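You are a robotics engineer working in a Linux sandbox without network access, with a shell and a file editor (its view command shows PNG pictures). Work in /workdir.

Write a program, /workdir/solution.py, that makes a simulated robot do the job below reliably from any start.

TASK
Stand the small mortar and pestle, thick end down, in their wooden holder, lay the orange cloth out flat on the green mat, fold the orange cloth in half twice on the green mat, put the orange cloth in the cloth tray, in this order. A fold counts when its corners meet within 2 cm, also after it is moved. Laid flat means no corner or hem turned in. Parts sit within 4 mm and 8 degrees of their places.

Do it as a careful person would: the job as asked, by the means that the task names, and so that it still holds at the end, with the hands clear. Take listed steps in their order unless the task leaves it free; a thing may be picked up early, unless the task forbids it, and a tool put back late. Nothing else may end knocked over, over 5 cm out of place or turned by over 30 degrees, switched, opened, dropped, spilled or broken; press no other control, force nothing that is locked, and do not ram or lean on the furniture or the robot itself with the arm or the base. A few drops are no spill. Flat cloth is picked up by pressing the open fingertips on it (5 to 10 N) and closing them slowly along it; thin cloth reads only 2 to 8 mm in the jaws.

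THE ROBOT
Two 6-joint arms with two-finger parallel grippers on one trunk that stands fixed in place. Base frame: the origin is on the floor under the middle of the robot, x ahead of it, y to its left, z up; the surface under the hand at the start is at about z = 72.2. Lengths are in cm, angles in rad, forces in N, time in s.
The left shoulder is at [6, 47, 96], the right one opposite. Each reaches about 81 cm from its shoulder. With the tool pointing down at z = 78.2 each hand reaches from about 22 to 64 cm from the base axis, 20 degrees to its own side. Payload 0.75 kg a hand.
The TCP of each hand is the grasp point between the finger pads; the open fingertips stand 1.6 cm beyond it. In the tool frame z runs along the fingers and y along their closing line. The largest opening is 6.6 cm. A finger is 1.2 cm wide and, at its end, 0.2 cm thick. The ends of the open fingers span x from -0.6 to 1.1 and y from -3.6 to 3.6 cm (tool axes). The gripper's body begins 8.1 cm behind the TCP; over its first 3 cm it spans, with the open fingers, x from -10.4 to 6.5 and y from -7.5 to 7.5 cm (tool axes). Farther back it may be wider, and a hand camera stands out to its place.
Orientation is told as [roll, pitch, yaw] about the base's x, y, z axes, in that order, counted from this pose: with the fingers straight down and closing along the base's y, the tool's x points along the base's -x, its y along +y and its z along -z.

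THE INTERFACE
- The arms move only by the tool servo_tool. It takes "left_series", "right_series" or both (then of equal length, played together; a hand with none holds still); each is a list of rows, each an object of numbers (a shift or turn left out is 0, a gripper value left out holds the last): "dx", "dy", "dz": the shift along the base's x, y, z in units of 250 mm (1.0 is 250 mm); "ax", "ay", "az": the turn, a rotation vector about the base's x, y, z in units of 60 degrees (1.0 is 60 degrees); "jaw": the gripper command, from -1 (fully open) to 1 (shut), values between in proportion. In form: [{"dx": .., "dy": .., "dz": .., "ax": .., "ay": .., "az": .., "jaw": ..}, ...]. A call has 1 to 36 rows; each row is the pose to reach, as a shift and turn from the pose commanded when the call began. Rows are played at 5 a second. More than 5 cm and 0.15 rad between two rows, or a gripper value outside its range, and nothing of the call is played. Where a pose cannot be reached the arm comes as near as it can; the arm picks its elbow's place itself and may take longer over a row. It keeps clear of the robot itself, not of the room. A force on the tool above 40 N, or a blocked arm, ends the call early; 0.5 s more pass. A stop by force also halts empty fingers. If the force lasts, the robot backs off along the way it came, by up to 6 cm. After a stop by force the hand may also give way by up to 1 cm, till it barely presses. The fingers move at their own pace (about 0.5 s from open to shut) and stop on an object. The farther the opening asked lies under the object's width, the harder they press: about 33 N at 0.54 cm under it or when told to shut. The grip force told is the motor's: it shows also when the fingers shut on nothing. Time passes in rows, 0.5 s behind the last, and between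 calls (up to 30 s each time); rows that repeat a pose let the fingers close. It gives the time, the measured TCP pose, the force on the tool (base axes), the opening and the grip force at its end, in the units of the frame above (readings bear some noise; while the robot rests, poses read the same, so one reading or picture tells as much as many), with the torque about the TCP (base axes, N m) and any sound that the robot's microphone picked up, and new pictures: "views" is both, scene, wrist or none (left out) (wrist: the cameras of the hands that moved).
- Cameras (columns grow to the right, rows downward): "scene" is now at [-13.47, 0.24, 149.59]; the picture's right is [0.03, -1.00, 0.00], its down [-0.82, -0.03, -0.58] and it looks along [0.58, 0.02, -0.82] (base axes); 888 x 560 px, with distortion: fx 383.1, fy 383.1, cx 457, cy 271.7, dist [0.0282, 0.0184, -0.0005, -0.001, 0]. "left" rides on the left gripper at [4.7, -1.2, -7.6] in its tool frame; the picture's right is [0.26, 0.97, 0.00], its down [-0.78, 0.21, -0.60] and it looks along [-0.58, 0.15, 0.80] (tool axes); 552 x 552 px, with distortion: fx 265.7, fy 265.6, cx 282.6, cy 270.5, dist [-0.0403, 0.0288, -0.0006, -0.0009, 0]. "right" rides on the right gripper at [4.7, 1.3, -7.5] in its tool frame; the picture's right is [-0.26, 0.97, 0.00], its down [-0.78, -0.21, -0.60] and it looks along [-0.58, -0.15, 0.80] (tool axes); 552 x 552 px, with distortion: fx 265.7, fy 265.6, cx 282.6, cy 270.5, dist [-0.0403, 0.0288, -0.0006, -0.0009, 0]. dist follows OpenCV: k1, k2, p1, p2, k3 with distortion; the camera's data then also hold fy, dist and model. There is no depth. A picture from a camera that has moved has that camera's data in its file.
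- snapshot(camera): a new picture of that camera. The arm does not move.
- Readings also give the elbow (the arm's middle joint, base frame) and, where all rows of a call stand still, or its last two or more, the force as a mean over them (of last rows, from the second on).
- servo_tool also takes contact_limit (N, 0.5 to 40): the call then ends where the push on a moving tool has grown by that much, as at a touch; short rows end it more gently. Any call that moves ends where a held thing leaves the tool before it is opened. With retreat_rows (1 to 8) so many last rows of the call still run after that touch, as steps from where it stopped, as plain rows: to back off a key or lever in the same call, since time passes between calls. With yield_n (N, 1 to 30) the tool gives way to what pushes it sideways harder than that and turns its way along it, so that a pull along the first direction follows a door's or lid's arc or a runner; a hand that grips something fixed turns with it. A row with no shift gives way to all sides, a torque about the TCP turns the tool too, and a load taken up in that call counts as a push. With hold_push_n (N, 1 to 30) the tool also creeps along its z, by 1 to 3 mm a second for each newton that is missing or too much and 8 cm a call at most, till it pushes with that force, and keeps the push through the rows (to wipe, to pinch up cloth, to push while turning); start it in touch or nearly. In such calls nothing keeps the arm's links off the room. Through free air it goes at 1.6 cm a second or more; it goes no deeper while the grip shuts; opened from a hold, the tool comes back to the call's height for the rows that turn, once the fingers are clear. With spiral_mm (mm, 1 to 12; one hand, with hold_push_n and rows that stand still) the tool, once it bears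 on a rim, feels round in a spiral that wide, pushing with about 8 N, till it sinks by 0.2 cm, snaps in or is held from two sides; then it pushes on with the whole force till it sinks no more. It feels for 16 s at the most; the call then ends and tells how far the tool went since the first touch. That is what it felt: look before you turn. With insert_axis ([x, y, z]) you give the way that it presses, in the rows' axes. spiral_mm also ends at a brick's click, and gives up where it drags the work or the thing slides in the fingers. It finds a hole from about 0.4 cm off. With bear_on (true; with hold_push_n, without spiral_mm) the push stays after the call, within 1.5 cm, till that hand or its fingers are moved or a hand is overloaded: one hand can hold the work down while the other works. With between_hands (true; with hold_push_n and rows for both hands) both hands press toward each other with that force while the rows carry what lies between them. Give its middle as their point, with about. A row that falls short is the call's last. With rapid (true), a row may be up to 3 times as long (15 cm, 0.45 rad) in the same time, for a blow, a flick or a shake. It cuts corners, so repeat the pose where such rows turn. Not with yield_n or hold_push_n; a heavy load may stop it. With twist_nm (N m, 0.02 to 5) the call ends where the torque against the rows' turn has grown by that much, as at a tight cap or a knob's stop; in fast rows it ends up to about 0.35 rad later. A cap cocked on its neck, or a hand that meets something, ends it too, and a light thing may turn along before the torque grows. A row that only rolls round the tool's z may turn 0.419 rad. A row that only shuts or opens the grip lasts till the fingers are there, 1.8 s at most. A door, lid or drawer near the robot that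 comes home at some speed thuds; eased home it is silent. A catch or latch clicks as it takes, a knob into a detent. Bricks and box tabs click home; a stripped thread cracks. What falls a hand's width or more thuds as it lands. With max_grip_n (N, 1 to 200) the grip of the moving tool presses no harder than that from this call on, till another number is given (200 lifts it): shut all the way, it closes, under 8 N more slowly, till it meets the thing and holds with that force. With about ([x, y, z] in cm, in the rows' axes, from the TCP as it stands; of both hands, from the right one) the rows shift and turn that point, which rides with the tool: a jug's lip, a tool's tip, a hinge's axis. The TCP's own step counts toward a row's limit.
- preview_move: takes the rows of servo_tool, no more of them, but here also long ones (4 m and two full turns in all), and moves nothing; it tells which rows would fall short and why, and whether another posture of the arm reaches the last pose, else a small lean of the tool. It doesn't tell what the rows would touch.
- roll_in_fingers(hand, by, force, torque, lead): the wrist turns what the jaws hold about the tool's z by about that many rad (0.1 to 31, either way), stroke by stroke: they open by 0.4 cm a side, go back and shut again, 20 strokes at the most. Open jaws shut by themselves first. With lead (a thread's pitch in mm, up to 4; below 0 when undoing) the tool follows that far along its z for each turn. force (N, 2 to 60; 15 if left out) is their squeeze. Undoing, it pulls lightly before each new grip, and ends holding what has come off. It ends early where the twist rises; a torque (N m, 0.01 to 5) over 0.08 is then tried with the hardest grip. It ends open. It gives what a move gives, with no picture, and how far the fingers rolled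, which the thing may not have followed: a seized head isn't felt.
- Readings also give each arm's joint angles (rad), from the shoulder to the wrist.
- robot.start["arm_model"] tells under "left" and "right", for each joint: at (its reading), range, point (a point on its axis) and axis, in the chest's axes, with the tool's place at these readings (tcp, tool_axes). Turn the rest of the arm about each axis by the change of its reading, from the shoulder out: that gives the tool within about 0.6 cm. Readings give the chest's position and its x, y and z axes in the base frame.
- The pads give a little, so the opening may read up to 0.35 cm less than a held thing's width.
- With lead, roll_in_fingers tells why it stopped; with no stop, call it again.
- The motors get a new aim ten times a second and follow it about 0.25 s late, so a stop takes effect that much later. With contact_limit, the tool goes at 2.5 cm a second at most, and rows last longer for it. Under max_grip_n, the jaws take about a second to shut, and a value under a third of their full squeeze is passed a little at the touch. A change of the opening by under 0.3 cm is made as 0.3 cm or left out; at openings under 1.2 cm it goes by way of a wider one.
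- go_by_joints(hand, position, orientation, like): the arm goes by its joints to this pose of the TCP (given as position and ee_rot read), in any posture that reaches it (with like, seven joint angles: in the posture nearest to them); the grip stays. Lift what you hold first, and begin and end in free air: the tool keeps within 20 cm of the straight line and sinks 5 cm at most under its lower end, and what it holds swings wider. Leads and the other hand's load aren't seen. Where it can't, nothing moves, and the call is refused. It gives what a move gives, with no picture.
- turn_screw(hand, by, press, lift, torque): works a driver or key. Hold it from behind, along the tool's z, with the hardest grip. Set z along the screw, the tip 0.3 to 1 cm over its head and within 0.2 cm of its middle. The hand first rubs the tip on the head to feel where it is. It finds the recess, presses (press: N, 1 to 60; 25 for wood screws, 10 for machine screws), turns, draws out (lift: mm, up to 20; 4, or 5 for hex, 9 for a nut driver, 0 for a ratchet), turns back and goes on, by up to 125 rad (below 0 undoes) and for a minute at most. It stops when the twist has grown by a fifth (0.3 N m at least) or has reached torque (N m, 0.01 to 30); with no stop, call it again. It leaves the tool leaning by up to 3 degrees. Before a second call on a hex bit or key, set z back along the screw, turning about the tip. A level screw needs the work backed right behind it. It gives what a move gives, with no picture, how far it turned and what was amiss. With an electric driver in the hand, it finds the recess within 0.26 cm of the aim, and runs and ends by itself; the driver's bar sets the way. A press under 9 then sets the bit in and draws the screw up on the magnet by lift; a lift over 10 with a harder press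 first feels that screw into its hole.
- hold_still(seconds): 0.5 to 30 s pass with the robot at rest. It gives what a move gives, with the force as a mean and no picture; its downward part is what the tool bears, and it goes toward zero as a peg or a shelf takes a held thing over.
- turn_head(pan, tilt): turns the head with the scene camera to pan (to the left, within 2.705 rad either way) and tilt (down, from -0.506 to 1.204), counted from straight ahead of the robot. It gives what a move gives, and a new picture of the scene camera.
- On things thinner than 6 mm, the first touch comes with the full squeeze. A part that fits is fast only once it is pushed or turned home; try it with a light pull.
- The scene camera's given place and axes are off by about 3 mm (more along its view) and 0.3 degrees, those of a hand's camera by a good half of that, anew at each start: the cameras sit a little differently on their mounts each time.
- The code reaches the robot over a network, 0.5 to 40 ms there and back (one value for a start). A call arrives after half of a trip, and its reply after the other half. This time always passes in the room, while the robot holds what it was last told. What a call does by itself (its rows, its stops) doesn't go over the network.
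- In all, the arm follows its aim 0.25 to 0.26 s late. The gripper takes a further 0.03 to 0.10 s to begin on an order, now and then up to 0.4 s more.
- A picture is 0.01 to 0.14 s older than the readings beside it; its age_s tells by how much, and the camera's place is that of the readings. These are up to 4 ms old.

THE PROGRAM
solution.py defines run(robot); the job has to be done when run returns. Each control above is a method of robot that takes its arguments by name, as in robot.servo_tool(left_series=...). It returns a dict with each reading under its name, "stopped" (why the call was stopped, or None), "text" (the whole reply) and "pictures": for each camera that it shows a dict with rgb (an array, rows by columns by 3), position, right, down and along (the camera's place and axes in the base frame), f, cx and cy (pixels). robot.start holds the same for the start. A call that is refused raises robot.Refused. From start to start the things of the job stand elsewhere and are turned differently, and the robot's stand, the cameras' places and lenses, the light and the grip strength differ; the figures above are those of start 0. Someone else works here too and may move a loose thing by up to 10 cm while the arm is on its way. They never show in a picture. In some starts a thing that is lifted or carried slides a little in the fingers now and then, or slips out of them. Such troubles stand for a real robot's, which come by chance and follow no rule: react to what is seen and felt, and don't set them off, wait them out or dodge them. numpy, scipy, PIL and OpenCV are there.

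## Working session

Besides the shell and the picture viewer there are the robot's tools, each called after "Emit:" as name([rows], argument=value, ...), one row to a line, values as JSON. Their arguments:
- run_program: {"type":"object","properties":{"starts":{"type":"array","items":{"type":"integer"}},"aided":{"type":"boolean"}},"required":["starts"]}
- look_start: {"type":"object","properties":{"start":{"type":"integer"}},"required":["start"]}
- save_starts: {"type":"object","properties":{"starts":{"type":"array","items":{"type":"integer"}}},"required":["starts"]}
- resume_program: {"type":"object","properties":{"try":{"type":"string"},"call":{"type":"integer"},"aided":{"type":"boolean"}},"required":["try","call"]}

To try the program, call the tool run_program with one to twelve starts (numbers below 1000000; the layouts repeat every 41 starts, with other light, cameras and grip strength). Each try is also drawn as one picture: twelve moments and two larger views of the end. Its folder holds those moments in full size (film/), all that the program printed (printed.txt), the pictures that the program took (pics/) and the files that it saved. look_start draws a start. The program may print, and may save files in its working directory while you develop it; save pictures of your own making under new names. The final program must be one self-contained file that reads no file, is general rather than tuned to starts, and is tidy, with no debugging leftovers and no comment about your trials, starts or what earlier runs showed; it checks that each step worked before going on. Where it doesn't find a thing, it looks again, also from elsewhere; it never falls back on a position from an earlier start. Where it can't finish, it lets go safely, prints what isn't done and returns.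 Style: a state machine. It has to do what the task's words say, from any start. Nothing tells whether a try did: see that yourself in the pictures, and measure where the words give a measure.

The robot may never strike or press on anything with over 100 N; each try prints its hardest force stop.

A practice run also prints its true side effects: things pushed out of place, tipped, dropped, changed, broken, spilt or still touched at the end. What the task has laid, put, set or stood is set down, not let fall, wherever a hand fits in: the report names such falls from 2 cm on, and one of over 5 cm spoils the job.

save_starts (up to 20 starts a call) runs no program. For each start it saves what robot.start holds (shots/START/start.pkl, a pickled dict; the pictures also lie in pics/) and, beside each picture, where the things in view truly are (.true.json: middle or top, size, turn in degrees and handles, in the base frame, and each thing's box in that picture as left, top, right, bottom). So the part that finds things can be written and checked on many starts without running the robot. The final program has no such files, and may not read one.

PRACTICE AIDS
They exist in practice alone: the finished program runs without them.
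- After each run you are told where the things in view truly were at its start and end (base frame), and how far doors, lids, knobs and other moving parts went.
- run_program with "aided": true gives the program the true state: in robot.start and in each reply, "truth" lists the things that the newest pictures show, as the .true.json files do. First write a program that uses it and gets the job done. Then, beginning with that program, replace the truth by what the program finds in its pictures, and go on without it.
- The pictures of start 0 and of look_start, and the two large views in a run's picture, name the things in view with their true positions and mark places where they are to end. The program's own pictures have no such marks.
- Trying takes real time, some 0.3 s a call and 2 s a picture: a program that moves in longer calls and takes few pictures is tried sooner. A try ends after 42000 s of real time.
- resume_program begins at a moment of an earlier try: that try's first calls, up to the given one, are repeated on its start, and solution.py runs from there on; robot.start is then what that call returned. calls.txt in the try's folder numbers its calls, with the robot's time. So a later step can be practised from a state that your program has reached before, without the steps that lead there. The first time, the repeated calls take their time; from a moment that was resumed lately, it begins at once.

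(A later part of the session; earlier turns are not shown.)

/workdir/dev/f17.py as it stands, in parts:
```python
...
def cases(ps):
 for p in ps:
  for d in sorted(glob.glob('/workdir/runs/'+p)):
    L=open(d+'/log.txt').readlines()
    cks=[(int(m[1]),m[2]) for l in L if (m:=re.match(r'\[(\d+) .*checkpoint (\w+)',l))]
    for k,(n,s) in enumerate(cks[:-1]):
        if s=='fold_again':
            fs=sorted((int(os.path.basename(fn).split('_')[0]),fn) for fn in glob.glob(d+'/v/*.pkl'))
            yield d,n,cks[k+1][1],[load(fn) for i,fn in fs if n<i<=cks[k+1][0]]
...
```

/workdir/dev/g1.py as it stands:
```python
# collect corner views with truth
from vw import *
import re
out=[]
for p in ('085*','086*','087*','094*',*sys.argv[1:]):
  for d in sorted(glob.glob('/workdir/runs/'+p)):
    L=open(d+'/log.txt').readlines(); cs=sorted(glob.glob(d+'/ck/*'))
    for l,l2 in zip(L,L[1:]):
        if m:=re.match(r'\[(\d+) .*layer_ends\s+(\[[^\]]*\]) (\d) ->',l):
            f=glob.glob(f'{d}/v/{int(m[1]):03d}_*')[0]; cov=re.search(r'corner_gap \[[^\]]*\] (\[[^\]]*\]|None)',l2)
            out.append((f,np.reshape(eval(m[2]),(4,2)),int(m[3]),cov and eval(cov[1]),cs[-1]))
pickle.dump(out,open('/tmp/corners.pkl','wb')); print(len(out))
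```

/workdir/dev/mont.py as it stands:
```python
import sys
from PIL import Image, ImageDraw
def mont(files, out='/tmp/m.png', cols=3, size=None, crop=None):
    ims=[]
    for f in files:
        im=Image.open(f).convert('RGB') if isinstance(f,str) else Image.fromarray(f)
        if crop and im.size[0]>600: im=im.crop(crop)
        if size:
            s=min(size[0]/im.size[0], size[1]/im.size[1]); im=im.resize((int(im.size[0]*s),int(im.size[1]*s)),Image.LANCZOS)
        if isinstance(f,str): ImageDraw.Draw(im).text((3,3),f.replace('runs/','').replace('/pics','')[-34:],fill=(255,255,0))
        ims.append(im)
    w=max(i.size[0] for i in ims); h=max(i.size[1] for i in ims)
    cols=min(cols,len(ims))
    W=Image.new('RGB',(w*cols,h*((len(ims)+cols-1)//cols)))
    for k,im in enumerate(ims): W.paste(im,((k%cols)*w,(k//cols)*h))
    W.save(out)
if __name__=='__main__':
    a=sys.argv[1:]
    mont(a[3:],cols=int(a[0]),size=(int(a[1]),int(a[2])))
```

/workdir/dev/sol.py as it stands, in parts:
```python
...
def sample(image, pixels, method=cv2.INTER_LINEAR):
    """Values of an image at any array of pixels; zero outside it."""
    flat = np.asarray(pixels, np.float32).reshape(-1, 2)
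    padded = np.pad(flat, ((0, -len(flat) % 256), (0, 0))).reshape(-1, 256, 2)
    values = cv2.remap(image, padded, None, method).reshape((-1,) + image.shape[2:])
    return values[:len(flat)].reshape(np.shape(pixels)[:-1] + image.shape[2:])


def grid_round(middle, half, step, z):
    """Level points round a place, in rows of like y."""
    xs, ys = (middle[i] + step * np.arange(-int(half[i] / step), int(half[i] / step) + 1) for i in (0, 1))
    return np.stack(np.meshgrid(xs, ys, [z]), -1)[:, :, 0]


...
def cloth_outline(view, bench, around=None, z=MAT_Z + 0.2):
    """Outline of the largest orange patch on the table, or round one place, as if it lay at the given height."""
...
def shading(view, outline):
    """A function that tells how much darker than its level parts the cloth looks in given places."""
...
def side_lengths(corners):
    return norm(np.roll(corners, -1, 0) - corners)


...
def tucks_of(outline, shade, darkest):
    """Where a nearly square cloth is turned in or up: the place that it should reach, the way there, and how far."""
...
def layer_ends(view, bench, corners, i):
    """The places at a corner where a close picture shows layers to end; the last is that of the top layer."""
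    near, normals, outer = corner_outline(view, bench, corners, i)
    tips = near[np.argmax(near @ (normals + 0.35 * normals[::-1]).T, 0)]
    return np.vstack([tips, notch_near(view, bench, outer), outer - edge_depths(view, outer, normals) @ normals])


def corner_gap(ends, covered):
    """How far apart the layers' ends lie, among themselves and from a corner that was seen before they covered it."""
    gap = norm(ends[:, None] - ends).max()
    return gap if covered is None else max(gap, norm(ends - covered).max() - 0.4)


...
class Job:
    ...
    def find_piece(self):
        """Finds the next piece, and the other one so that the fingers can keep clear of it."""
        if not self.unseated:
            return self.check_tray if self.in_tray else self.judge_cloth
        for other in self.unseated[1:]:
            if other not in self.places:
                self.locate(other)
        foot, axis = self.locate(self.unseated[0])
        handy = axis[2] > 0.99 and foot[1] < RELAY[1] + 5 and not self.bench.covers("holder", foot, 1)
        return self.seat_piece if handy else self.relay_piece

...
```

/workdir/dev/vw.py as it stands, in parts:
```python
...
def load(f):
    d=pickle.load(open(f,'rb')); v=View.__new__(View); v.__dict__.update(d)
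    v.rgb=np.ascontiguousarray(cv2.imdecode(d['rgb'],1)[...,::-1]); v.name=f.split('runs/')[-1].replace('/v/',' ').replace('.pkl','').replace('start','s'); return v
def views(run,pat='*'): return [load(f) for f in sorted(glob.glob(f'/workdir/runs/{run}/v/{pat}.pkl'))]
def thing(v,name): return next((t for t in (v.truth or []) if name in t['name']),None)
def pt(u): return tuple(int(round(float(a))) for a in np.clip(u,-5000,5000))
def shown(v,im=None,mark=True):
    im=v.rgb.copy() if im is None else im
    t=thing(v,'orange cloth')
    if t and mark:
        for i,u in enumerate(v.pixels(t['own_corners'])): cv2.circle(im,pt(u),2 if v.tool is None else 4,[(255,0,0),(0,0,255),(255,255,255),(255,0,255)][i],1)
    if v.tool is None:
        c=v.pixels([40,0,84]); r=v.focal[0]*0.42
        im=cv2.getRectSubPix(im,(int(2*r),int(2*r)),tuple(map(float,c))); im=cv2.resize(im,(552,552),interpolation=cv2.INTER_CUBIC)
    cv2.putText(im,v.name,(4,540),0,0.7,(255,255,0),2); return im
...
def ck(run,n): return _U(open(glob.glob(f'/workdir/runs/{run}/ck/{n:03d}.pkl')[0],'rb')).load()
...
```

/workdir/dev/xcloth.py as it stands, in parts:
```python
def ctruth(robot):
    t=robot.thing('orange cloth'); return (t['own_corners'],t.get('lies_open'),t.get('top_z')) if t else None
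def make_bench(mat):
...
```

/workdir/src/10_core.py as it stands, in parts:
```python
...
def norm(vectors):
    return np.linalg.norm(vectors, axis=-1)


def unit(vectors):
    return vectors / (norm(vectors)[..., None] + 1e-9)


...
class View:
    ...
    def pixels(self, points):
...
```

```bash
cd /workdir/dev; cat > t9.py <<'E'
from vw import *
import re
ims=[]
for p in sys.argv[1:]:
  for d in sorted(glob.glob('/workdir/runs/'+p)):
    cks=[(int(m[1]),m[2]) for l in open(d+'/log.txt') if (m:=re.match(r'\[(\d+) .*checkpoint (\w+)',l))]
    for (n,s),(n2,s2) in zip(cks,cks[1:]):
        if s!='judge_cloth' or n>1500: continue
        fs=[f for f in glob.glob(d+'/v/*scene.pkl') if n<int(os.path.basename(f).split('_')[0])<=n2]
        if not fs: continue
        job,_=ck(os.path.basename(d),n2)
        if job.open_share<0.935 or s2 not in os.environ.get('NXT','spread'): continue
        v=load(sorted(fs)[0]); o=cloth_outline(v,job.bench); sh=shading(v,o); tk=tucks_of(o,sh,0.21+0.02*max(0,job.rounds-9))
        m=o.mean(0); st=0.14; g=grid_round(m,(20,20),st,72.4).transpose(1,0,2)[::-1,::-1]
        im=np.dstack([sample(v.rgb[...,k].astype(np.float32),v.pixels(g)) for k in range(3)]).astype(np.uint8).copy()
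        P=lambda q:pt(((m[1]+20-q[1])/st,(m[0]+20-q[0])/st))
        for pl,w,dp in tk: cv2.putText(im,'%.1f'%dp,P(pl+1.5*w+(0,1.5)),0,0.35,(255,255,255),1)
        t=thing(v,'orange cloth')
        for c in t['own_corners']: cv2.circle(im,P(c),2,(0,0,255),1); cv2.putText(im,'%.1f'%(c[2]-72.3),P(np.array(c[:2])+6*unit(m-c[:2])+(0,1.5)),0,0.35,(0,0,0),1)
        cv2.putText(im,'%s %d o%.2f'%(d[-3:],n,t['lies_open']),(70,145),0,0.5,(255,255,0),1); ims.append(im)
mont(ims,cols=7,size=(275,275))
E
python3 t9.py '094*' '098*'
```

```text
(no output)
```

View /tmp/m.png

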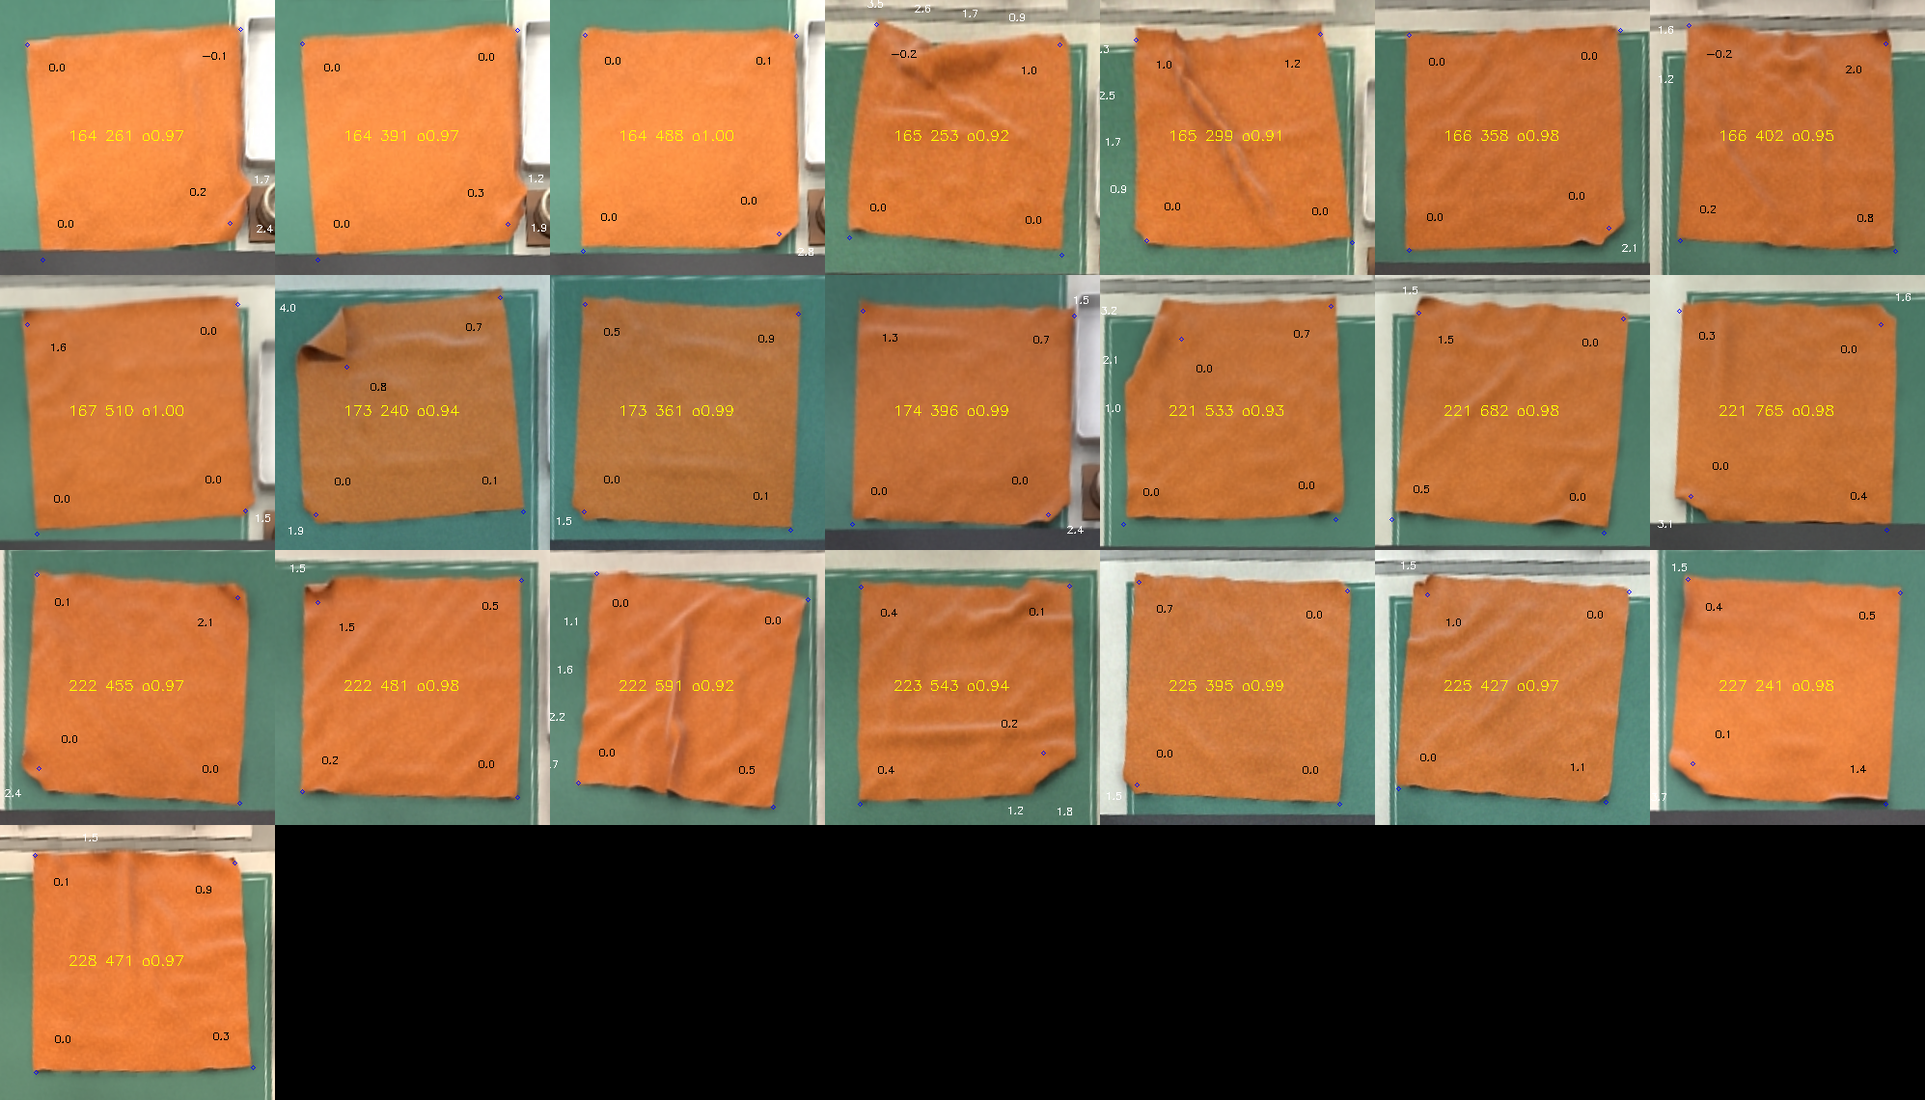

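```bash
cd /workdir/dev
python3 g1.py '098*'; cat > g3.py <<'E'
from vw import *
ims=[]
for f,corners,i,cov,c in pickle.load(open('/tmp/corners.pkl','rb')):
    if side_lengths(corners).max()>22 or i!=int(sys.argv[1]) or not any(r in f for r in sys.argv[2:]): continue
    v=load(f); b=ck(c.split('/')[-3],int(os.path.basename(c)[:-4]))[0].bench
    e=layer_ends(v,b,corners,i)
    m=v.pixels(np.r_[e.mean(0),72.5]); h=85; S=300; k=S/(2*h)
    im=cv2.resize(cv2.getRectSubPix(v.rgb,(2*h,2*h),tuple(map(float,m))),(S,S),interpolation=cv2.INTER_CUBIC)
    for u in v.pixels(np.insert(e,2,72.5,axis=1)): cv2.circle(im,pt((u-m)*k+S/2),3,(255,255,255),1)
    if cov: cv2.circle(im,pt((v.pixels(np.r_[cov,72.5])-m)*k+S/2),4,(0,0,0),1)
    t=thing(v,'orange cloth'); T=np.array(t['own_corners']) if t else np.zeros((1,3))
    if i==2:
        for u in v.pixels(T): cv2.circle(im,pt((u-m)*k+S/2),2,(0,0,255),-1)
    cv2.putText(im,'%s s%.1f c%.1f t%.1f z%.1f'%(v.name.split('_')[1],corner_gap(e,None),corner_gap(e,cov),norm(T[:,None]-T).max(),np.ptp(T[:,2])),(2,14),0,0.5,(255,255,0),1); ims.append(im)
mont(ims,cols=6,size=(300,300))
E
python3 g3.py 1 098_; cp /tmp/m.png /tmp/m1.png; python3 g3.py 2 098_; python3 -c "
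import cv2,numpy as np
cv2.imwrite('/tmp/m.png',np.vstack([cv2.imread(f) for f in ('/tmp/m1.png','/tmp/m.png')]))"
```

```text
237
```

View /tmp/m.png

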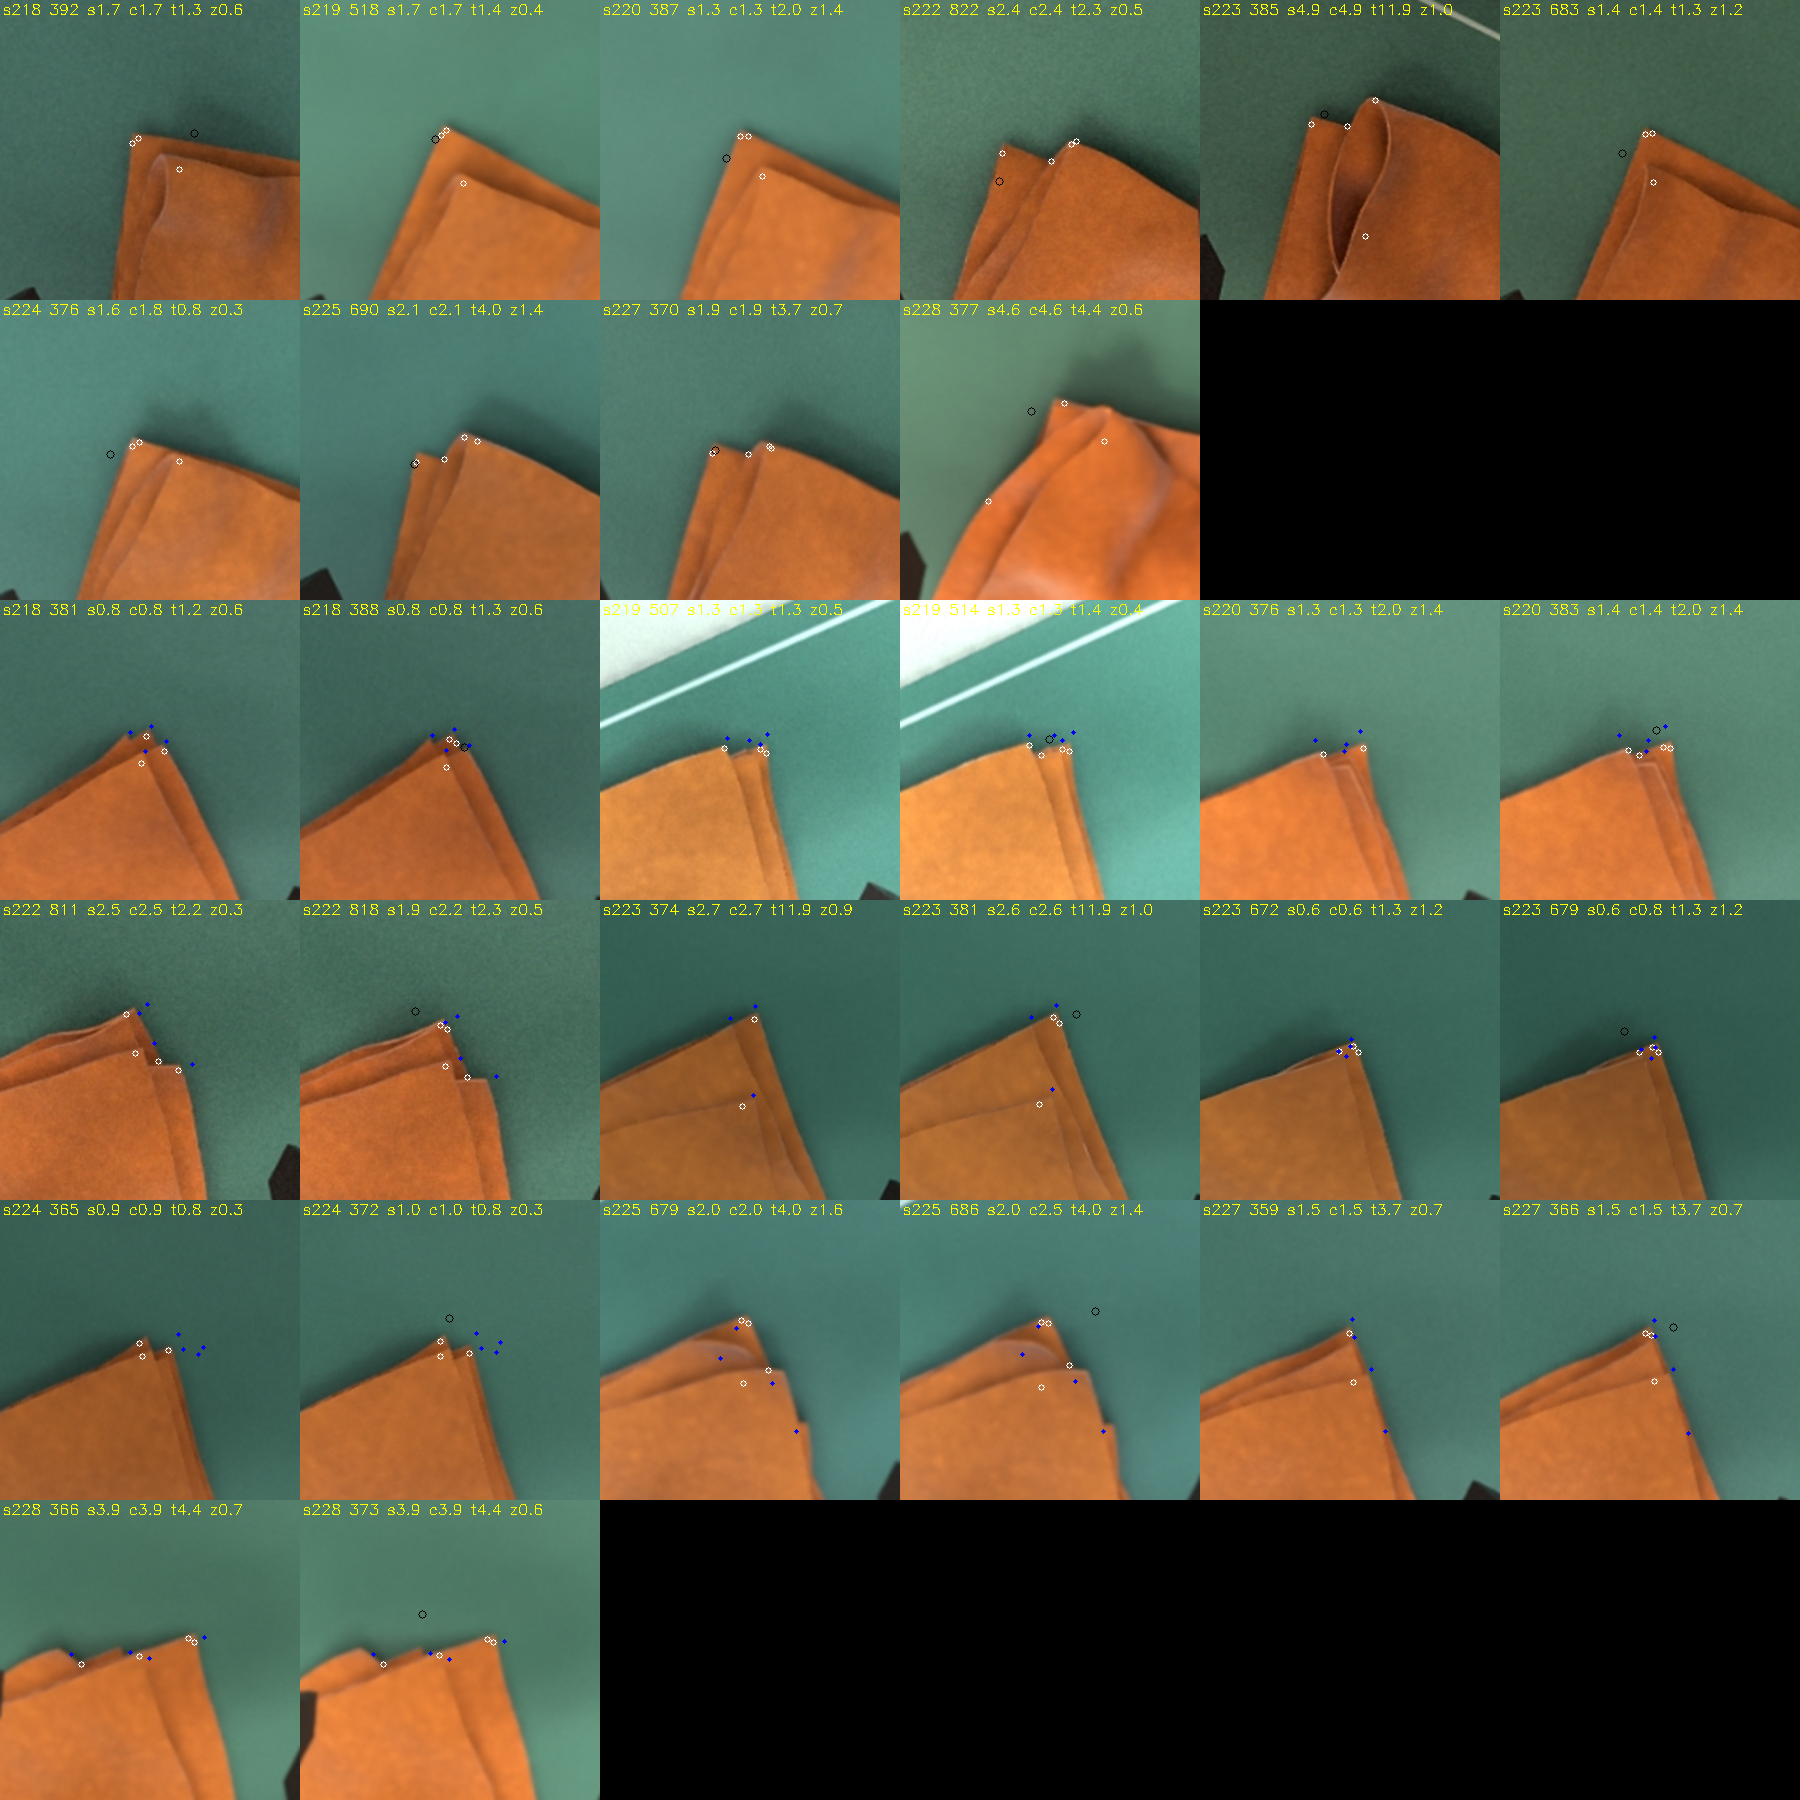

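```bash
cd /workdir && cat src/30_bench.py; sed -n '/^class Arm/,$p' src/10_core.py; head -40 src/10_core.py
```

```text
# ---------------------------------------------------------------- room for the hands

def hand_points(hand_pose, opening):
    """Points on the outside of a hand: fingers, rail, camera and the bracket opposite it."""
    half = opening / 2
    side = [(x, half + 0.3, 1.6) for x in (-0.5, 1.1)] + [(x, half + 0.9, -1.0) for x in (-1.0, 1.3)]
    side += [(x, half + 2.2, -7.0) for x in (-1.5, 1.5)] + [(x, 7.5, z) for x in (-2, 2) for z in (-8.1, -10)]
    side += [(6.5, 3, -8.1), (5.5, 3, -6.8), (6.5, 3, -12), (-10.4, 2.5, -9), (-10.4, 2.5, -13), (-6, 2.5, -9)]
    points = np.vstack([side, np.array(side) * (1, -1, 1)])
    return hand_pose[:3] + (points - FINGERTIP) @ tool_axes(hand_pose).T


def hands_apart(poses):
    first, second = (hand_points(hand_pose, FULL_OPENING) for hand_pose in poses)
    return norm(first[:, None] - second).min() > 4.5 and (first.mean(0) - second.mean(0))[:2] @ (poses[0] - poses[1])[:2] > 0


class Bench:
    """What is known to stand on the table, as boxes of middle, yaw, half sizes and top."""

    def __init__(self, mat):
        self.mat = mat
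        self.boxes = {"mat": (mat[:2], mat[2], MAT_HALF, 0.0)}
        self.seated = set()

    def gap(self, name, xy):
        """How far places lie outside a thing's box."""
        if name not in self.boxes:
            return np.full(np.shape(xy)[:-1], np.inf)
        middle, yaw, half, _ = self.boxes[name]
        return (np.abs(turned(np.asarray(xy)[..., :2] - middle, -yaw)) - half).max(-1)

    def covers(self, name, xy, margin):
        return self.gap(name, xy) < margin

    def floor(self, xy):
        """The height at which things stand in these places."""
        height = np.where(self.covers("mat", xy, 0), MAT_Z, TABLE_Z)
        for name, level in (("holder", HOLDER_FLOOR), ("tray", TRAY_FLOOR)):
            height = np.where(self.covers(name, xy, 0), level, height)
        return height

    def seat(self, piece):
        """Where the foot of a piece stands in the holder."""
        middle, yaw = self.boxes["holder"][:2]
        return np.r_[middle + piece.seat_offset * heading(yaw), HOLDER_FLOOR]

    def circle_at(self, piece):
        """The circle that shows at a piece's seat."""
        return piece.top_circle if piece in self.seated else piece.seat_circle

    def seat_seen(self, piece, xy):
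        middle, *rest = self.boxes["holder"]
        self.boxes["holder"] = (middle + xy - self.seat(piece)[:2], *rest)

    def skyline(self, places, margin, ignoring):
        """Heights along a way that clear everything near it, with one rise and one fall."""
        tops = np.max([self.covers(name, places, margin) * box[3] for name, box in self.boxes.items() if name != ignoring],
                      0, initial=MAT_Z)
        return np.minimum(np.maximum.accumulate(tops), np.maximum.accumulate(tops[::-1])[::-1])

    def has_room(self, hand_pose, opening, ignoring=("cloth",), spare=0.0):
        points = hand_points(hand_pose, opening)
        x, _, z = points.T
        blocked = (x < DECK_X + spare) & (z < DECK_Z)
        blocked |= x > self.mat[0] + MAT_HALF[0] + np.where(z < MAT_Z + 4, 4, 6.5) - spare
        blocked |= (z < MAT_Z + 1.5) & (norm(points - hand_pose[:3]) > 7)
        for name, box in self.boxes.items():
            if name not in ignoring:
                blocked |= self.covers(name, points, 0.7 + spare) & (z < box[3] + 0.7)
        return not blocked.any()


def parked(hand):
    return pose((28, 44 * SIDE[hand]), 98, -0.3 * SIDE[hand])


def reachable(rig, paths):
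    return {hand: [rig.arms[hand].within_reach(each) for each in np.atleast_2d(path)] for hand, path in paths.items()}


def travel(rig, paths, **options):
    """A move that nothing should stop."""
    stopped = rig.move(reachable(rig, paths), **options)
    if stopped:
        raise Trouble(stopped)


def holds(rig, hand, least_width=0.01):
    return rig.arms[hand].opening == 0 and rig.arms[hand].width > least_width


def withdraw(rig, hands=HANDS):
    """Takes open hands up and out of the scene camera's view."""
    paths = {}
    for hand in hands:
        now = rig.arms[hand].goal
        if norm(now - parked(hand)) > 0.5:
            paths[hand] = [backed_off(now, np.clip(82 - now[2], 0, 9)), parked(hand)]
    if paths:
        travel(rig, paths)


class Arm:
    """Kinematics of one arm, with the faults that make it differ from its readings."""

    # Joint offsets, base shift, base tilt, link stretch, camera shift, camera turn.
    FAULT_SPREAD = np.repeat([0.04, 0.25, 0.005, 0.12, 0.2, 0.003], [6, 3, 2, 2, 3, 3])
    NO_FAULTS = np.zeros(len(FAULT_SPREAD))

    def __init__(self, hand, start):
        model = start["arm_model"][hand]
        chest = np.array(start["chest position"], float)
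        self.hand = hand
        self.used = [i for i, axis in enumerate(model["axis"]) if any(axis)]
        self.axis = unit(np.array(model["axis"], float)[self.used])
        self.point = np.array(model["point"], float)[self.used] + chest
        self.at = np.array(model["at"], float)[self.used]
        self.limits = np.array(model["range"], float)[self.used]
        self.tcp = np.array(model["tcp"], float) + chest
        self.axes = Rotation.from_matrix(np.array(model["tool_axes"], float).T).as_matrix()
        self.shoulder = self.point[1]
        self.faults, self.cast = self.NO_FAULTS.copy(), 0.0
        self.drift = np.zeros(6)
        self.read(start)
        camera = View(start["pictures"][hand])
        place, axes, _ = self.chain(self.joints, self.NO_FAULTS)
        self.mount = axes.T @ (camera.place - place), axes.T @ camera.axes
        self.goal = self.measured(0.0)
        self.opening = FULL_OPENING
        self.anchor(self.joints)

    def chain(self, joints, faults):
        """TCP, tool axes and Jacobian."""
        axes, shift = np.eye(3), np.zeros(3)
        hinges, pivots = np.empty((6, 3)), np.empty((6, 3))
        for i, angle in enumerate(joints + faults[:6] - self.at):
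            hinges[i], pivots[i] = axes @ self.axis[i], axes @ self.point[i] + shift
            axes = axes @ turn(self.axis[i] * angle)
            shift = pivots[i] - axes @ self.point[i]
        place = axes @ self.tcp + shift
        jacobian = np.vstack([np.cross(hinges, place - pivots).T, hinges.T])
        place = place + faults[11:13] @ unit(pivots[[2, 4]] - pivots[[1, 2]])
        tilt = turn([faults[9], faults[10], 0])
        return pivots[0] + faults[6:9] + tilt @ (place - pivots[0]), tilt @ axes @ self.axes, jacobian

    def solve(self, place, axes, joints, faults):
        """Joint angles near the given ones for a tool pose."""
        weight = np.repeat([1.0, 20.0], 3)
        for _ in range(40):
            at, now, jacobian = self.chain(joints, faults)
            miss = np.r_[place - at, turn_between(axes, now)] * weight
            if norm(miss) < 0.01:
                break
            jacobian = jacobian * weight[:, None]
            step = np.linalg.solve(jacobian.T @ jacobian + 0.5 * np.eye(6), jacobian.T @ miss)
            joints = joints + step / max(1.0, np.abs(step).max() / 0.3)
        return joints, norm(miss)

    def joints_for(self, hand_pose, near):
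        """Joint angles for a pose; only the wrist's roll may fall a little short of it."""
        axes = tool_axes(hand_pose)
        joints, miss = self.solve(hand_pose[:3] - axes @ FINGERTIP, axes, near, self.faults)
        possible = np.clip(joints, *(self.limits + (0.01, -0.01)).T)
        if miss > 0.3 or np.any(np.abs(joints - possible) > 0.01 + 0.3 * np.eye(6)[5]):
            raise Trouble(f"the {self.hand} hand cannot reach {hand_pose.round(1)}")
        return possible

    def reaches(self, hand_pose):
        """Whether the arm is neither stretched, nor at the shoulder's end, nor straight at the wrist in this pose."""
        upper, fore = norm(self.point[[2, 4]] - self.point[[1, 2]])
        fingers = tool_axes(hand_pose)[:, 2]
        wrist = hand_pose[:3] - (norm(self.tcp - self.point[4]) + FINGERTIP[2]) * fingers - self.shoulder
        span = norm(wrist)
        if span > upper + fore - 2.2:
            return False
        rise = np.arcsin(wrist[2] / span)
        rise += np.arccos(np.clip((upper ** 2 + span ** 2 - fore ** 2) / (2 * upper * span), -1, 1))
        forearm = unit(wrist - upper * np.r_[np.cos(rise) * unit(wrist[:2]), np.sin(rise)])
        across = np.r_[left_of(unit(wrist[:2])), 0]
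        return rise > 0.21 and np.cross(across, forearm) @ fingers + 0.6 * abs(across @ fingers) > 0.2

    def usual_joints(self, hand_pose):
        """Joint angles for a pose in the arm's usual posture, or None."""
        swing = -SIDE[self.hand] * bearing(self.outward(hand_pose))
        usual = np.array([swing, 0.6, 1.5, 0.0, 0.9, swing + SIDE[self.hand] * hand_pose[3]])
        try:
            return self.joints_for(hand_pose, usual)
        except Trouble:
            return None

    def can_take(self, hand_pose):
        """Whether the arm comes to this pose in its usual posture, clear of the joints' ends."""
        joints = self.usual_joints(hand_pose) if self.reaches(hand_pose) else None
        if joints is None:
            return False
        return abs(joints[3]) < 2.0 and 0.15 < joints[4] < self.limits[4, 1] - 0.1 and abs(joints[5]) < 2.9

    def outward(self, xy):
        return unit(np.asarray(xy[:2], float) - self.shoulder[:2])

    def within_reach(self, hand_pose):
        """The pose with the fingers leaning away from the shoulder, or toward it, as far as the reach calls for."""
        for lean in sorted(0.03 * np.arange(-25, 40), key=abs):
            leaning = shifted(hand_pose, (0, 0), lean * self.outward(hand_pose))
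            if self.reaches(leaning):
                return leaning
        raise Trouble(f"the {self.hand} hand cannot reach {hand_pose[:3].round(1)}")

    def read(self, reply):
        axes = Rotation.from_euler("xyz", reply[self.hand + "_ee_rot"]).as_matrix() @ FINGERS_DOWN
        joints = np.array(reply[self.hand + "_joint angles"], float)[self.used]
        self.joints, _ = self.solve(np.array(reply[self.hand + "_position"]), axes, joints, self.NO_FAULTS)
        self.width = reply[self.hand + "_grip_width"]
        self.force = np.array(reply[self.hand + "_contact_force"], float)

    def measured(self, near_yaw=None):
        """The pose that the hand has truly come to."""
        near_yaw = self.goal[3] if near_yaw is None else near_yaw
        place, axes, _ = self.chain(self.joints, self.faults)
        tip = place + axes @ FINGERTIP
        lean = unit(axes[:2, 2]) * np.arccos(np.clip(-axes[2, 2], -1, 1))
        upright = turn([-lean[1], lean[0], 0]) @ axes @ FINGERS_DOWN
        return pose(tip, tip[2], near_yaw + wrap(bearing(upright[:, 0]) - near_yaw), lean)

    def camera(self, joints, faults):
        place, axes, _ = self.chain(joints, faults)
        return place + axes @ (self.mount[0] + faults[13:16]), axes @ turn(faults[16:19]) @ self.mount[1]

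    def lag(self, joints):
        """How far friction and weight keep each joint from its command."""
        place, axes, _ = self.chain(joints, self.NO_FAULTS)
        lever = norm((place - 15 * axes[:, 2] - self.shoulder)[:2]) * np.eye(6)[1]
        return JOINT_FRICTION + SHOULDER_FRICTION_PER_CM * lever, SHOULDER_SAG_PER_CM * lever

    def command(self, joints):
        """The pose to command for the arm to come to these joints."""
        friction, sag = self.lag(joints)
        return self.chain(joints + friction * self.drift - sag, self.NO_FAULTS)[:2]

    def anchor(self, wanted):
        """Takes it that the arm, sent to the wanted joints, has come to rest in free air."""
        self.drift = np.clip(self.drift + (wanted - self.joints) / self.lag(self.joints)[0], -1, 1)
        self.aim = self.command(self.joints)

    def halt(self):
        """After a stop the robot commands the pose that it measures."""
        self.goal = self.measured()
        self.aim = self.chain(self.joints, self.NO_FAULTS)[:2]

    def commands(self, poses, pressing=False):
        joints = self.joints
        for hand_pose in poses:
            before, joints = joints, self.joints_for(hand_pose, joints)
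            if not pressing:
                self.drift = np.clip(self.drift + (joints - before) / 0.001, -1, 1)
            yield self.command(joints)


class Rig:
    """Moves the hands through true poses and takes pictures."""

    def __init__(self, robot):
        self.robot = robot
        self.arms = {hand: Arm(hand, robot.start) for hand in HANDS}
        self.scene_shift = np.zeros(3)

    def look(self, camera):
        reply = self.robot.snapshot(camera=camera)
        view = View(reply["pictures"][camera])
        if camera == "scene":
            view.place += self.scene_shift
        else:
            arm = self.arms[camera]
            if camera + "_position" in reply:
                arm.read(reply)
            view.place, view.axes = arm.camera(arm.joints, arm.faults)
            view.tool, view.cast = arm.chain(arm.joints, arm.faults)[:2], arm.cast
        return view

    def move(self, paths, speed=20.0, openings=None, touching=False, least_time=0.0, **options):
        """Takes hands through their waypoints together; returns why it was stopped, or None."""
        paths = {hand: np.vstack([self.arms[hand].goal, path]) for hand, path in paths.items()}
        longest = max(map(len, paths.values()))
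        paths = {hand: np.pad(path, ((0, longest - len(path)), (0, 0)), "edge") for hand, path in paths.items()}
        steps = np.array([np.diff(path, axis=0) for path in paths.values()])
        spans = np.maximum(norm(steps[..., :3]) / speed, norm(steps[..., 3:]) / 0.62).max(0) + 1e-6
        knots = np.r_[0, np.cumsum(spans)]
        count = int(np.ceil(max(knots[-1] + min(knots[-1], 0.4), least_time) / ROW_TIME))
        pace = np.minimum(np.minimum(np.arange(1, count + 1), np.arange(count, 0, -1)), 3)
        times = np.cumsum(pace) / pace.sum() * knots[-1]
        tracks = {}
        for hand, path in paths.items():
            poses = np.column_stack([np.interp(times, knots, column) for column in path.T])
            arm = self.arms[hand]
            widths = np.linspace(arm.opening, (openings or {}).get(hand, arm.opening), count + 1)[1:]
            tracks[hand] = [(*aim, width) for aim, width in zip(arm.commands(poses, "hold_push_n" in options), widths)]
        stopped = self.play(tracks, **options)
        for hand, path in paths.items():
            arm = self.arms[hand]
            if not stopped:
                arm.goal = path[-1]
                if not touching:
                    arm.anchor(arm.joints_for(arm.goal, arm.joints))
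        return stopped

    def play(self, tracks, **options):
        """Sends tracks of (place, axes, opening) in as many calls and rows as the robot's limits ask for."""
        arms = [self.arms[hand] for hand in tracks]
        ahead = list(zip(*tracks.values()))
        while ahead:
            rows = [np.array([np.r_[np.zeros(6), arm.opening] for arm in arms])]
            while ahead and len(rows) <= MAX_ROWS - 3 and norm(rows[-1][:, 3:6]).max() < 2.6:
                reached = ahead.pop(0)
                row = np.array([np.r_[place - arm.aim[0], turn_between(axes, arm.aim[1]), opening]
                                for arm, (place, axes, opening) in zip(arms, reached)])
                step = row - rows[-1]
                parts = 1 + int(max(norm(step[:, :3]).max() / 4.9, norm(step[:, 3:6]).max() / 0.147))
                rows += list(np.linspace(rows[-1], row, parts + 1)[1:])
            values = np.array(rows[1:]) / ROW_UNITS + np.eye(7)[6]
            reply = self.robot.servo_tool(**options, **{
                arm.hand + "_series": [dict(zip(ROW_FIELDS, row)) for row in values[:, i].tolist()]
                for i, arm in enumerate(arms)})
            for arm, (place, axes, opening) in zip(arms, reached):
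                arm.aim, arm.opening = (place, axes), opening
            for arm in self.arms.values():
                arm.read(reply)
            if reply["stopped"] or "out of reach" in reply["text"]:
                for arm in arms:
                    arm.halt()
                return reply["stopped"] or "a hand fell short"
        return None

    def allows(self, hand, poses):
        """Whether the robot lets a hand go through these poses, for all it knows of its own body."""
        arm, rows = self.arms[hand], []
        for hand_pose in poses:
            joints = arm.usual_joints(hand_pose)
            if joints is None:
                return False
            place, axes = arm.command(joints)
            row = np.r_[place - arm.aim[0], turn_between(axes, arm.aim[1])] / ROW_UNITS[:6]
            rows.append(dict(zip(ROW_FIELDS, row.tolist() + [-1])))
        return "short by" not in self.robot.preview_move(**{hand + "_series": rows})["text"]

    def grip(self, openings, steps=1, **options):
        """Moves only the fingers."""
        tracks = {}
        for hand, opening in openings.items():
            arm = self.arms[hand]
            tracks[hand] = [(*arm.aim, width) for width in np.linspace(arm.opening, opening, steps + 1)[1:]]
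        return self.play(tracks, **options)

    def settle(self, hands, within=0.15):
        """Works off what is left between the hands and their goals."""
        for _ in range(4):
            off = [hand for hand in hands if norm((self.arms[hand].measured() - self.arms[hand].goal)[:3]) > within]
            if not off:
                return
            self.move({hand: self.arms[hand].goal for hand in off})

    def wait(self, seconds):
        reply = self.robot.hold_still(seconds=seconds)
        for arm in self.arms.values():
            arm.read(reply)


from functools import partial
from itertools import product

import cv2
import numpy as np
from scipy.ndimage import gaussian_filter1d
from scipy.optimize import least_squares, minimize
from scipy.spatial.transform import Rotation

cv2.setNumThreads(1)

# Lengths are in cm and angles in rad, in the base frame.
MAT_Z = 72.2
TABLE_Z = 72.0
TABLE_HALF = np.array([21.0, 52.0])
MAT_HALF = np.array([20.0, 21.0])
MAT_LINE_INSET = 0.85
DECK_X = 18.0
DECK_Z = 84.3
DECK_UNDERSIDE = 77.0
AHEAD = np.array([1.0, 0.0])
UP = np.array([0.0, 0.0, 1.0])

HANDS = ("left", "right")
SIDE = {"left": 1.0, "right": -1.0}
OTHER = {"left": "right", "right": "left"}
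FULL_OPENING = 6.6
FINGERTIP = np.array([0.3, 0.0, 1.6])
FINGER_OUTLINE = np.array([[0.53, 4.5, 1.6], [0.84, 3.3, 1.6], [-0.15, 3.3, 1.6], [-1.46, 4.0, 1.6]])
FINGERS_DOWN = np.diag([-1.0, 1.0, -1.0])
JOINT_FRICTION = np.array([0.0028, 0.005, 0.0075, 0.003, 0.003, 0.003])
SHOULDER_FRICTION_PER_CM = 0.00017
SHOULDER_SAG_PER_CM = 0.0003
ROW_TIME = 0.2
ROW_FIELDS = ("dx", "dy", "dz", "ax", "ay", "az", "jaw")
ROW_UNITS = np.repeat([25.0, np.pi / 3, -FULL_OPENING / 2], [3, 3, 1])
MAX_ROWS = 36


class Trouble(Exception):
```

```bash
cd /workdir && grep -h -e TROUBLE -e 'STOP' runs/098_start221/log.txt | cut -c1-260; for r in 094 098; do grep -h -e STOP runs/${r}_*/log.txt | sed 's/^\[[^]]*\]//' | sed 's/[-0-9.]\+/N/g' | cut -c1-90 | sort | uniq -c; done; grep -h TROUBLE runs/09[468]_*/log.txt | sed 's/^\[[^]]*\]//' | sed 's/[-0-9.]\+/N/g' | cut -c1-170 | sort | uniq -c | sort -rn | head -30
```

```text
[86 t=101 r=135] STOPPED stopped in row 10 (right hand): the held thing left the tool; the commanded pose is now the measured one
[86 t=101 r=135] TROUBLE Trouble the mortar slipped out of the fingers @ seat_piece take_piece convey
[114 t=129 r=174] STOPPED stopped in row 7 (right hand): the held thing left the tool; the commanded pose is now the measured one
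[114 t=129 r=174] TROUBLE Trouble the mortar slipped out of the fingers @ seat_piece take_piece convey
[137 t=150 r=206] STOPPED stopped in row 1 (right hand): the force on the tool passed its limit at 40 N (the readings are from after the stop); the commanded pose is now the measured one
[319 t=446 r=1132] STOPPED stopped in row 4 (left hand): the held thing left the tool; the commanded pose is now the measured one
[337 t=485 r=1319] STOPPED stopped in row 23 (left hand): the force on the tool passed its limit at 45 N (the readings are from after the stop); the commanded pose is now the measured one
[588 t=1049 r=3680] TROUBLE Trouble the left hand cannot reach [54.6  6.3 72.6 -0.1  0.3  0. ] @ smooth iron touch_down move commands joints_for
[594 t=1060 r=3692] TROUBLE Trouble the left hand cannot reach [54.5  6.3 72.6 -0.1  0.3  0. ] @ smooth iron touch_down move commands joints_for
[775 t=1473 r=4850] TROUBLE Trouble the cloth is not where it was @ spread take_hems hover_over aim hem_near
[889 t=1716 r=5298] TROUBLE Trouble the cloth is not where it was @ spread take_hems hover_over aim hem_near
      2  STOPPED stopped in row N (left hand): the held thing left the tool; the commanded pose is
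      1  STOPPED stopped in row N (right hand): the held thing left the tool; the commanded pose i
      1  STOPPED stopped in row N (left hand): the force on the tool passed its limit at N N (the 
      4  STOPPED stopped in row N (left hand): the held thing left the tool; the commanded pose is
      1  STOPPED stopped in row N (right hand): the force on the tool passed its limit at N N (the
      6  STOPPED stopped in row N (right hand): the held thing left the tool; the commanded pose i
   2641  TROUBLE Trouble no tip of the cloth is within reach @ draw_out
     50  TROUBLE Trouble the mortar is not in sight @ find_piece locate
     13  TROUBLE Trouble the left hand cannot reach [N N N  N N N] @ relay_piece take_piece plan_transfer allows joints_for
      8  TROUBLE Trouble the mortar is not where it was @ relay_piece take_piece pick_up
      6  TROUBLE Trouble no hand can take the mortar where it is @ relay_piece
      5  TROUBLE Trouble the mortar slipped out of the fingers @ seat_piece take_piece convey
      2  TROUBLE Trouble there is no room to take the cloth @ spread take_hems
      2  TROUBLE Trouble the right hand cannot reach [N N N] @ lay_from_side drop_hems reachable within_reach
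      2  TROUBLE Trouble the pestle slipped out of the fingers @ relay_piece take_piece convey
      2  TROUBLE Trouble the mortar is not where it was @ seat_piece take_piece pick_up
      2  TROUBLE Trouble the left hand cannot reach [N  N N N  N  N ] @ smooth iron touch_down move commands joints_for
      2  TROUBLE Trouble the fingers do not get hold of the cloth @ draw_out take_hems
      2  TROUBLE Trouble the cloth is not where it was @ spread take_hems hover_over aim hem_near
      2  TROUBLE Trouble the cloth is not where it was @ draw_out take_hems hover_over aim
      1  TROUBLE Trouble the right hand cannot reach [N  N  N] @ lay_from_tip drop_hems drop_hems reachable within_reach
      1  TROUBLE Trouble the pestle slipped out of the fingers @ seat_piece take_piece convey
      1  TROUBLE Trouble the pestle is not in sight @ find_piece locate
      1  TROUBLE Trouble the cloth slipped out of the fingers @ lay_from_side carry
      1  TROUBLE Trouble the cloth slipped out of the fingers @ fold_again take_both_layers carry carry
      1  TROUBLE Trouble the cloth is not where it was @ spread take_hems hover_over aim
      1  TROUBLE Trouble the cloth does not slide into place @ smooth line_up
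      1  TROUBLE Trouble one layer of the cloth was left behind @ fold_again take_both_layers
```

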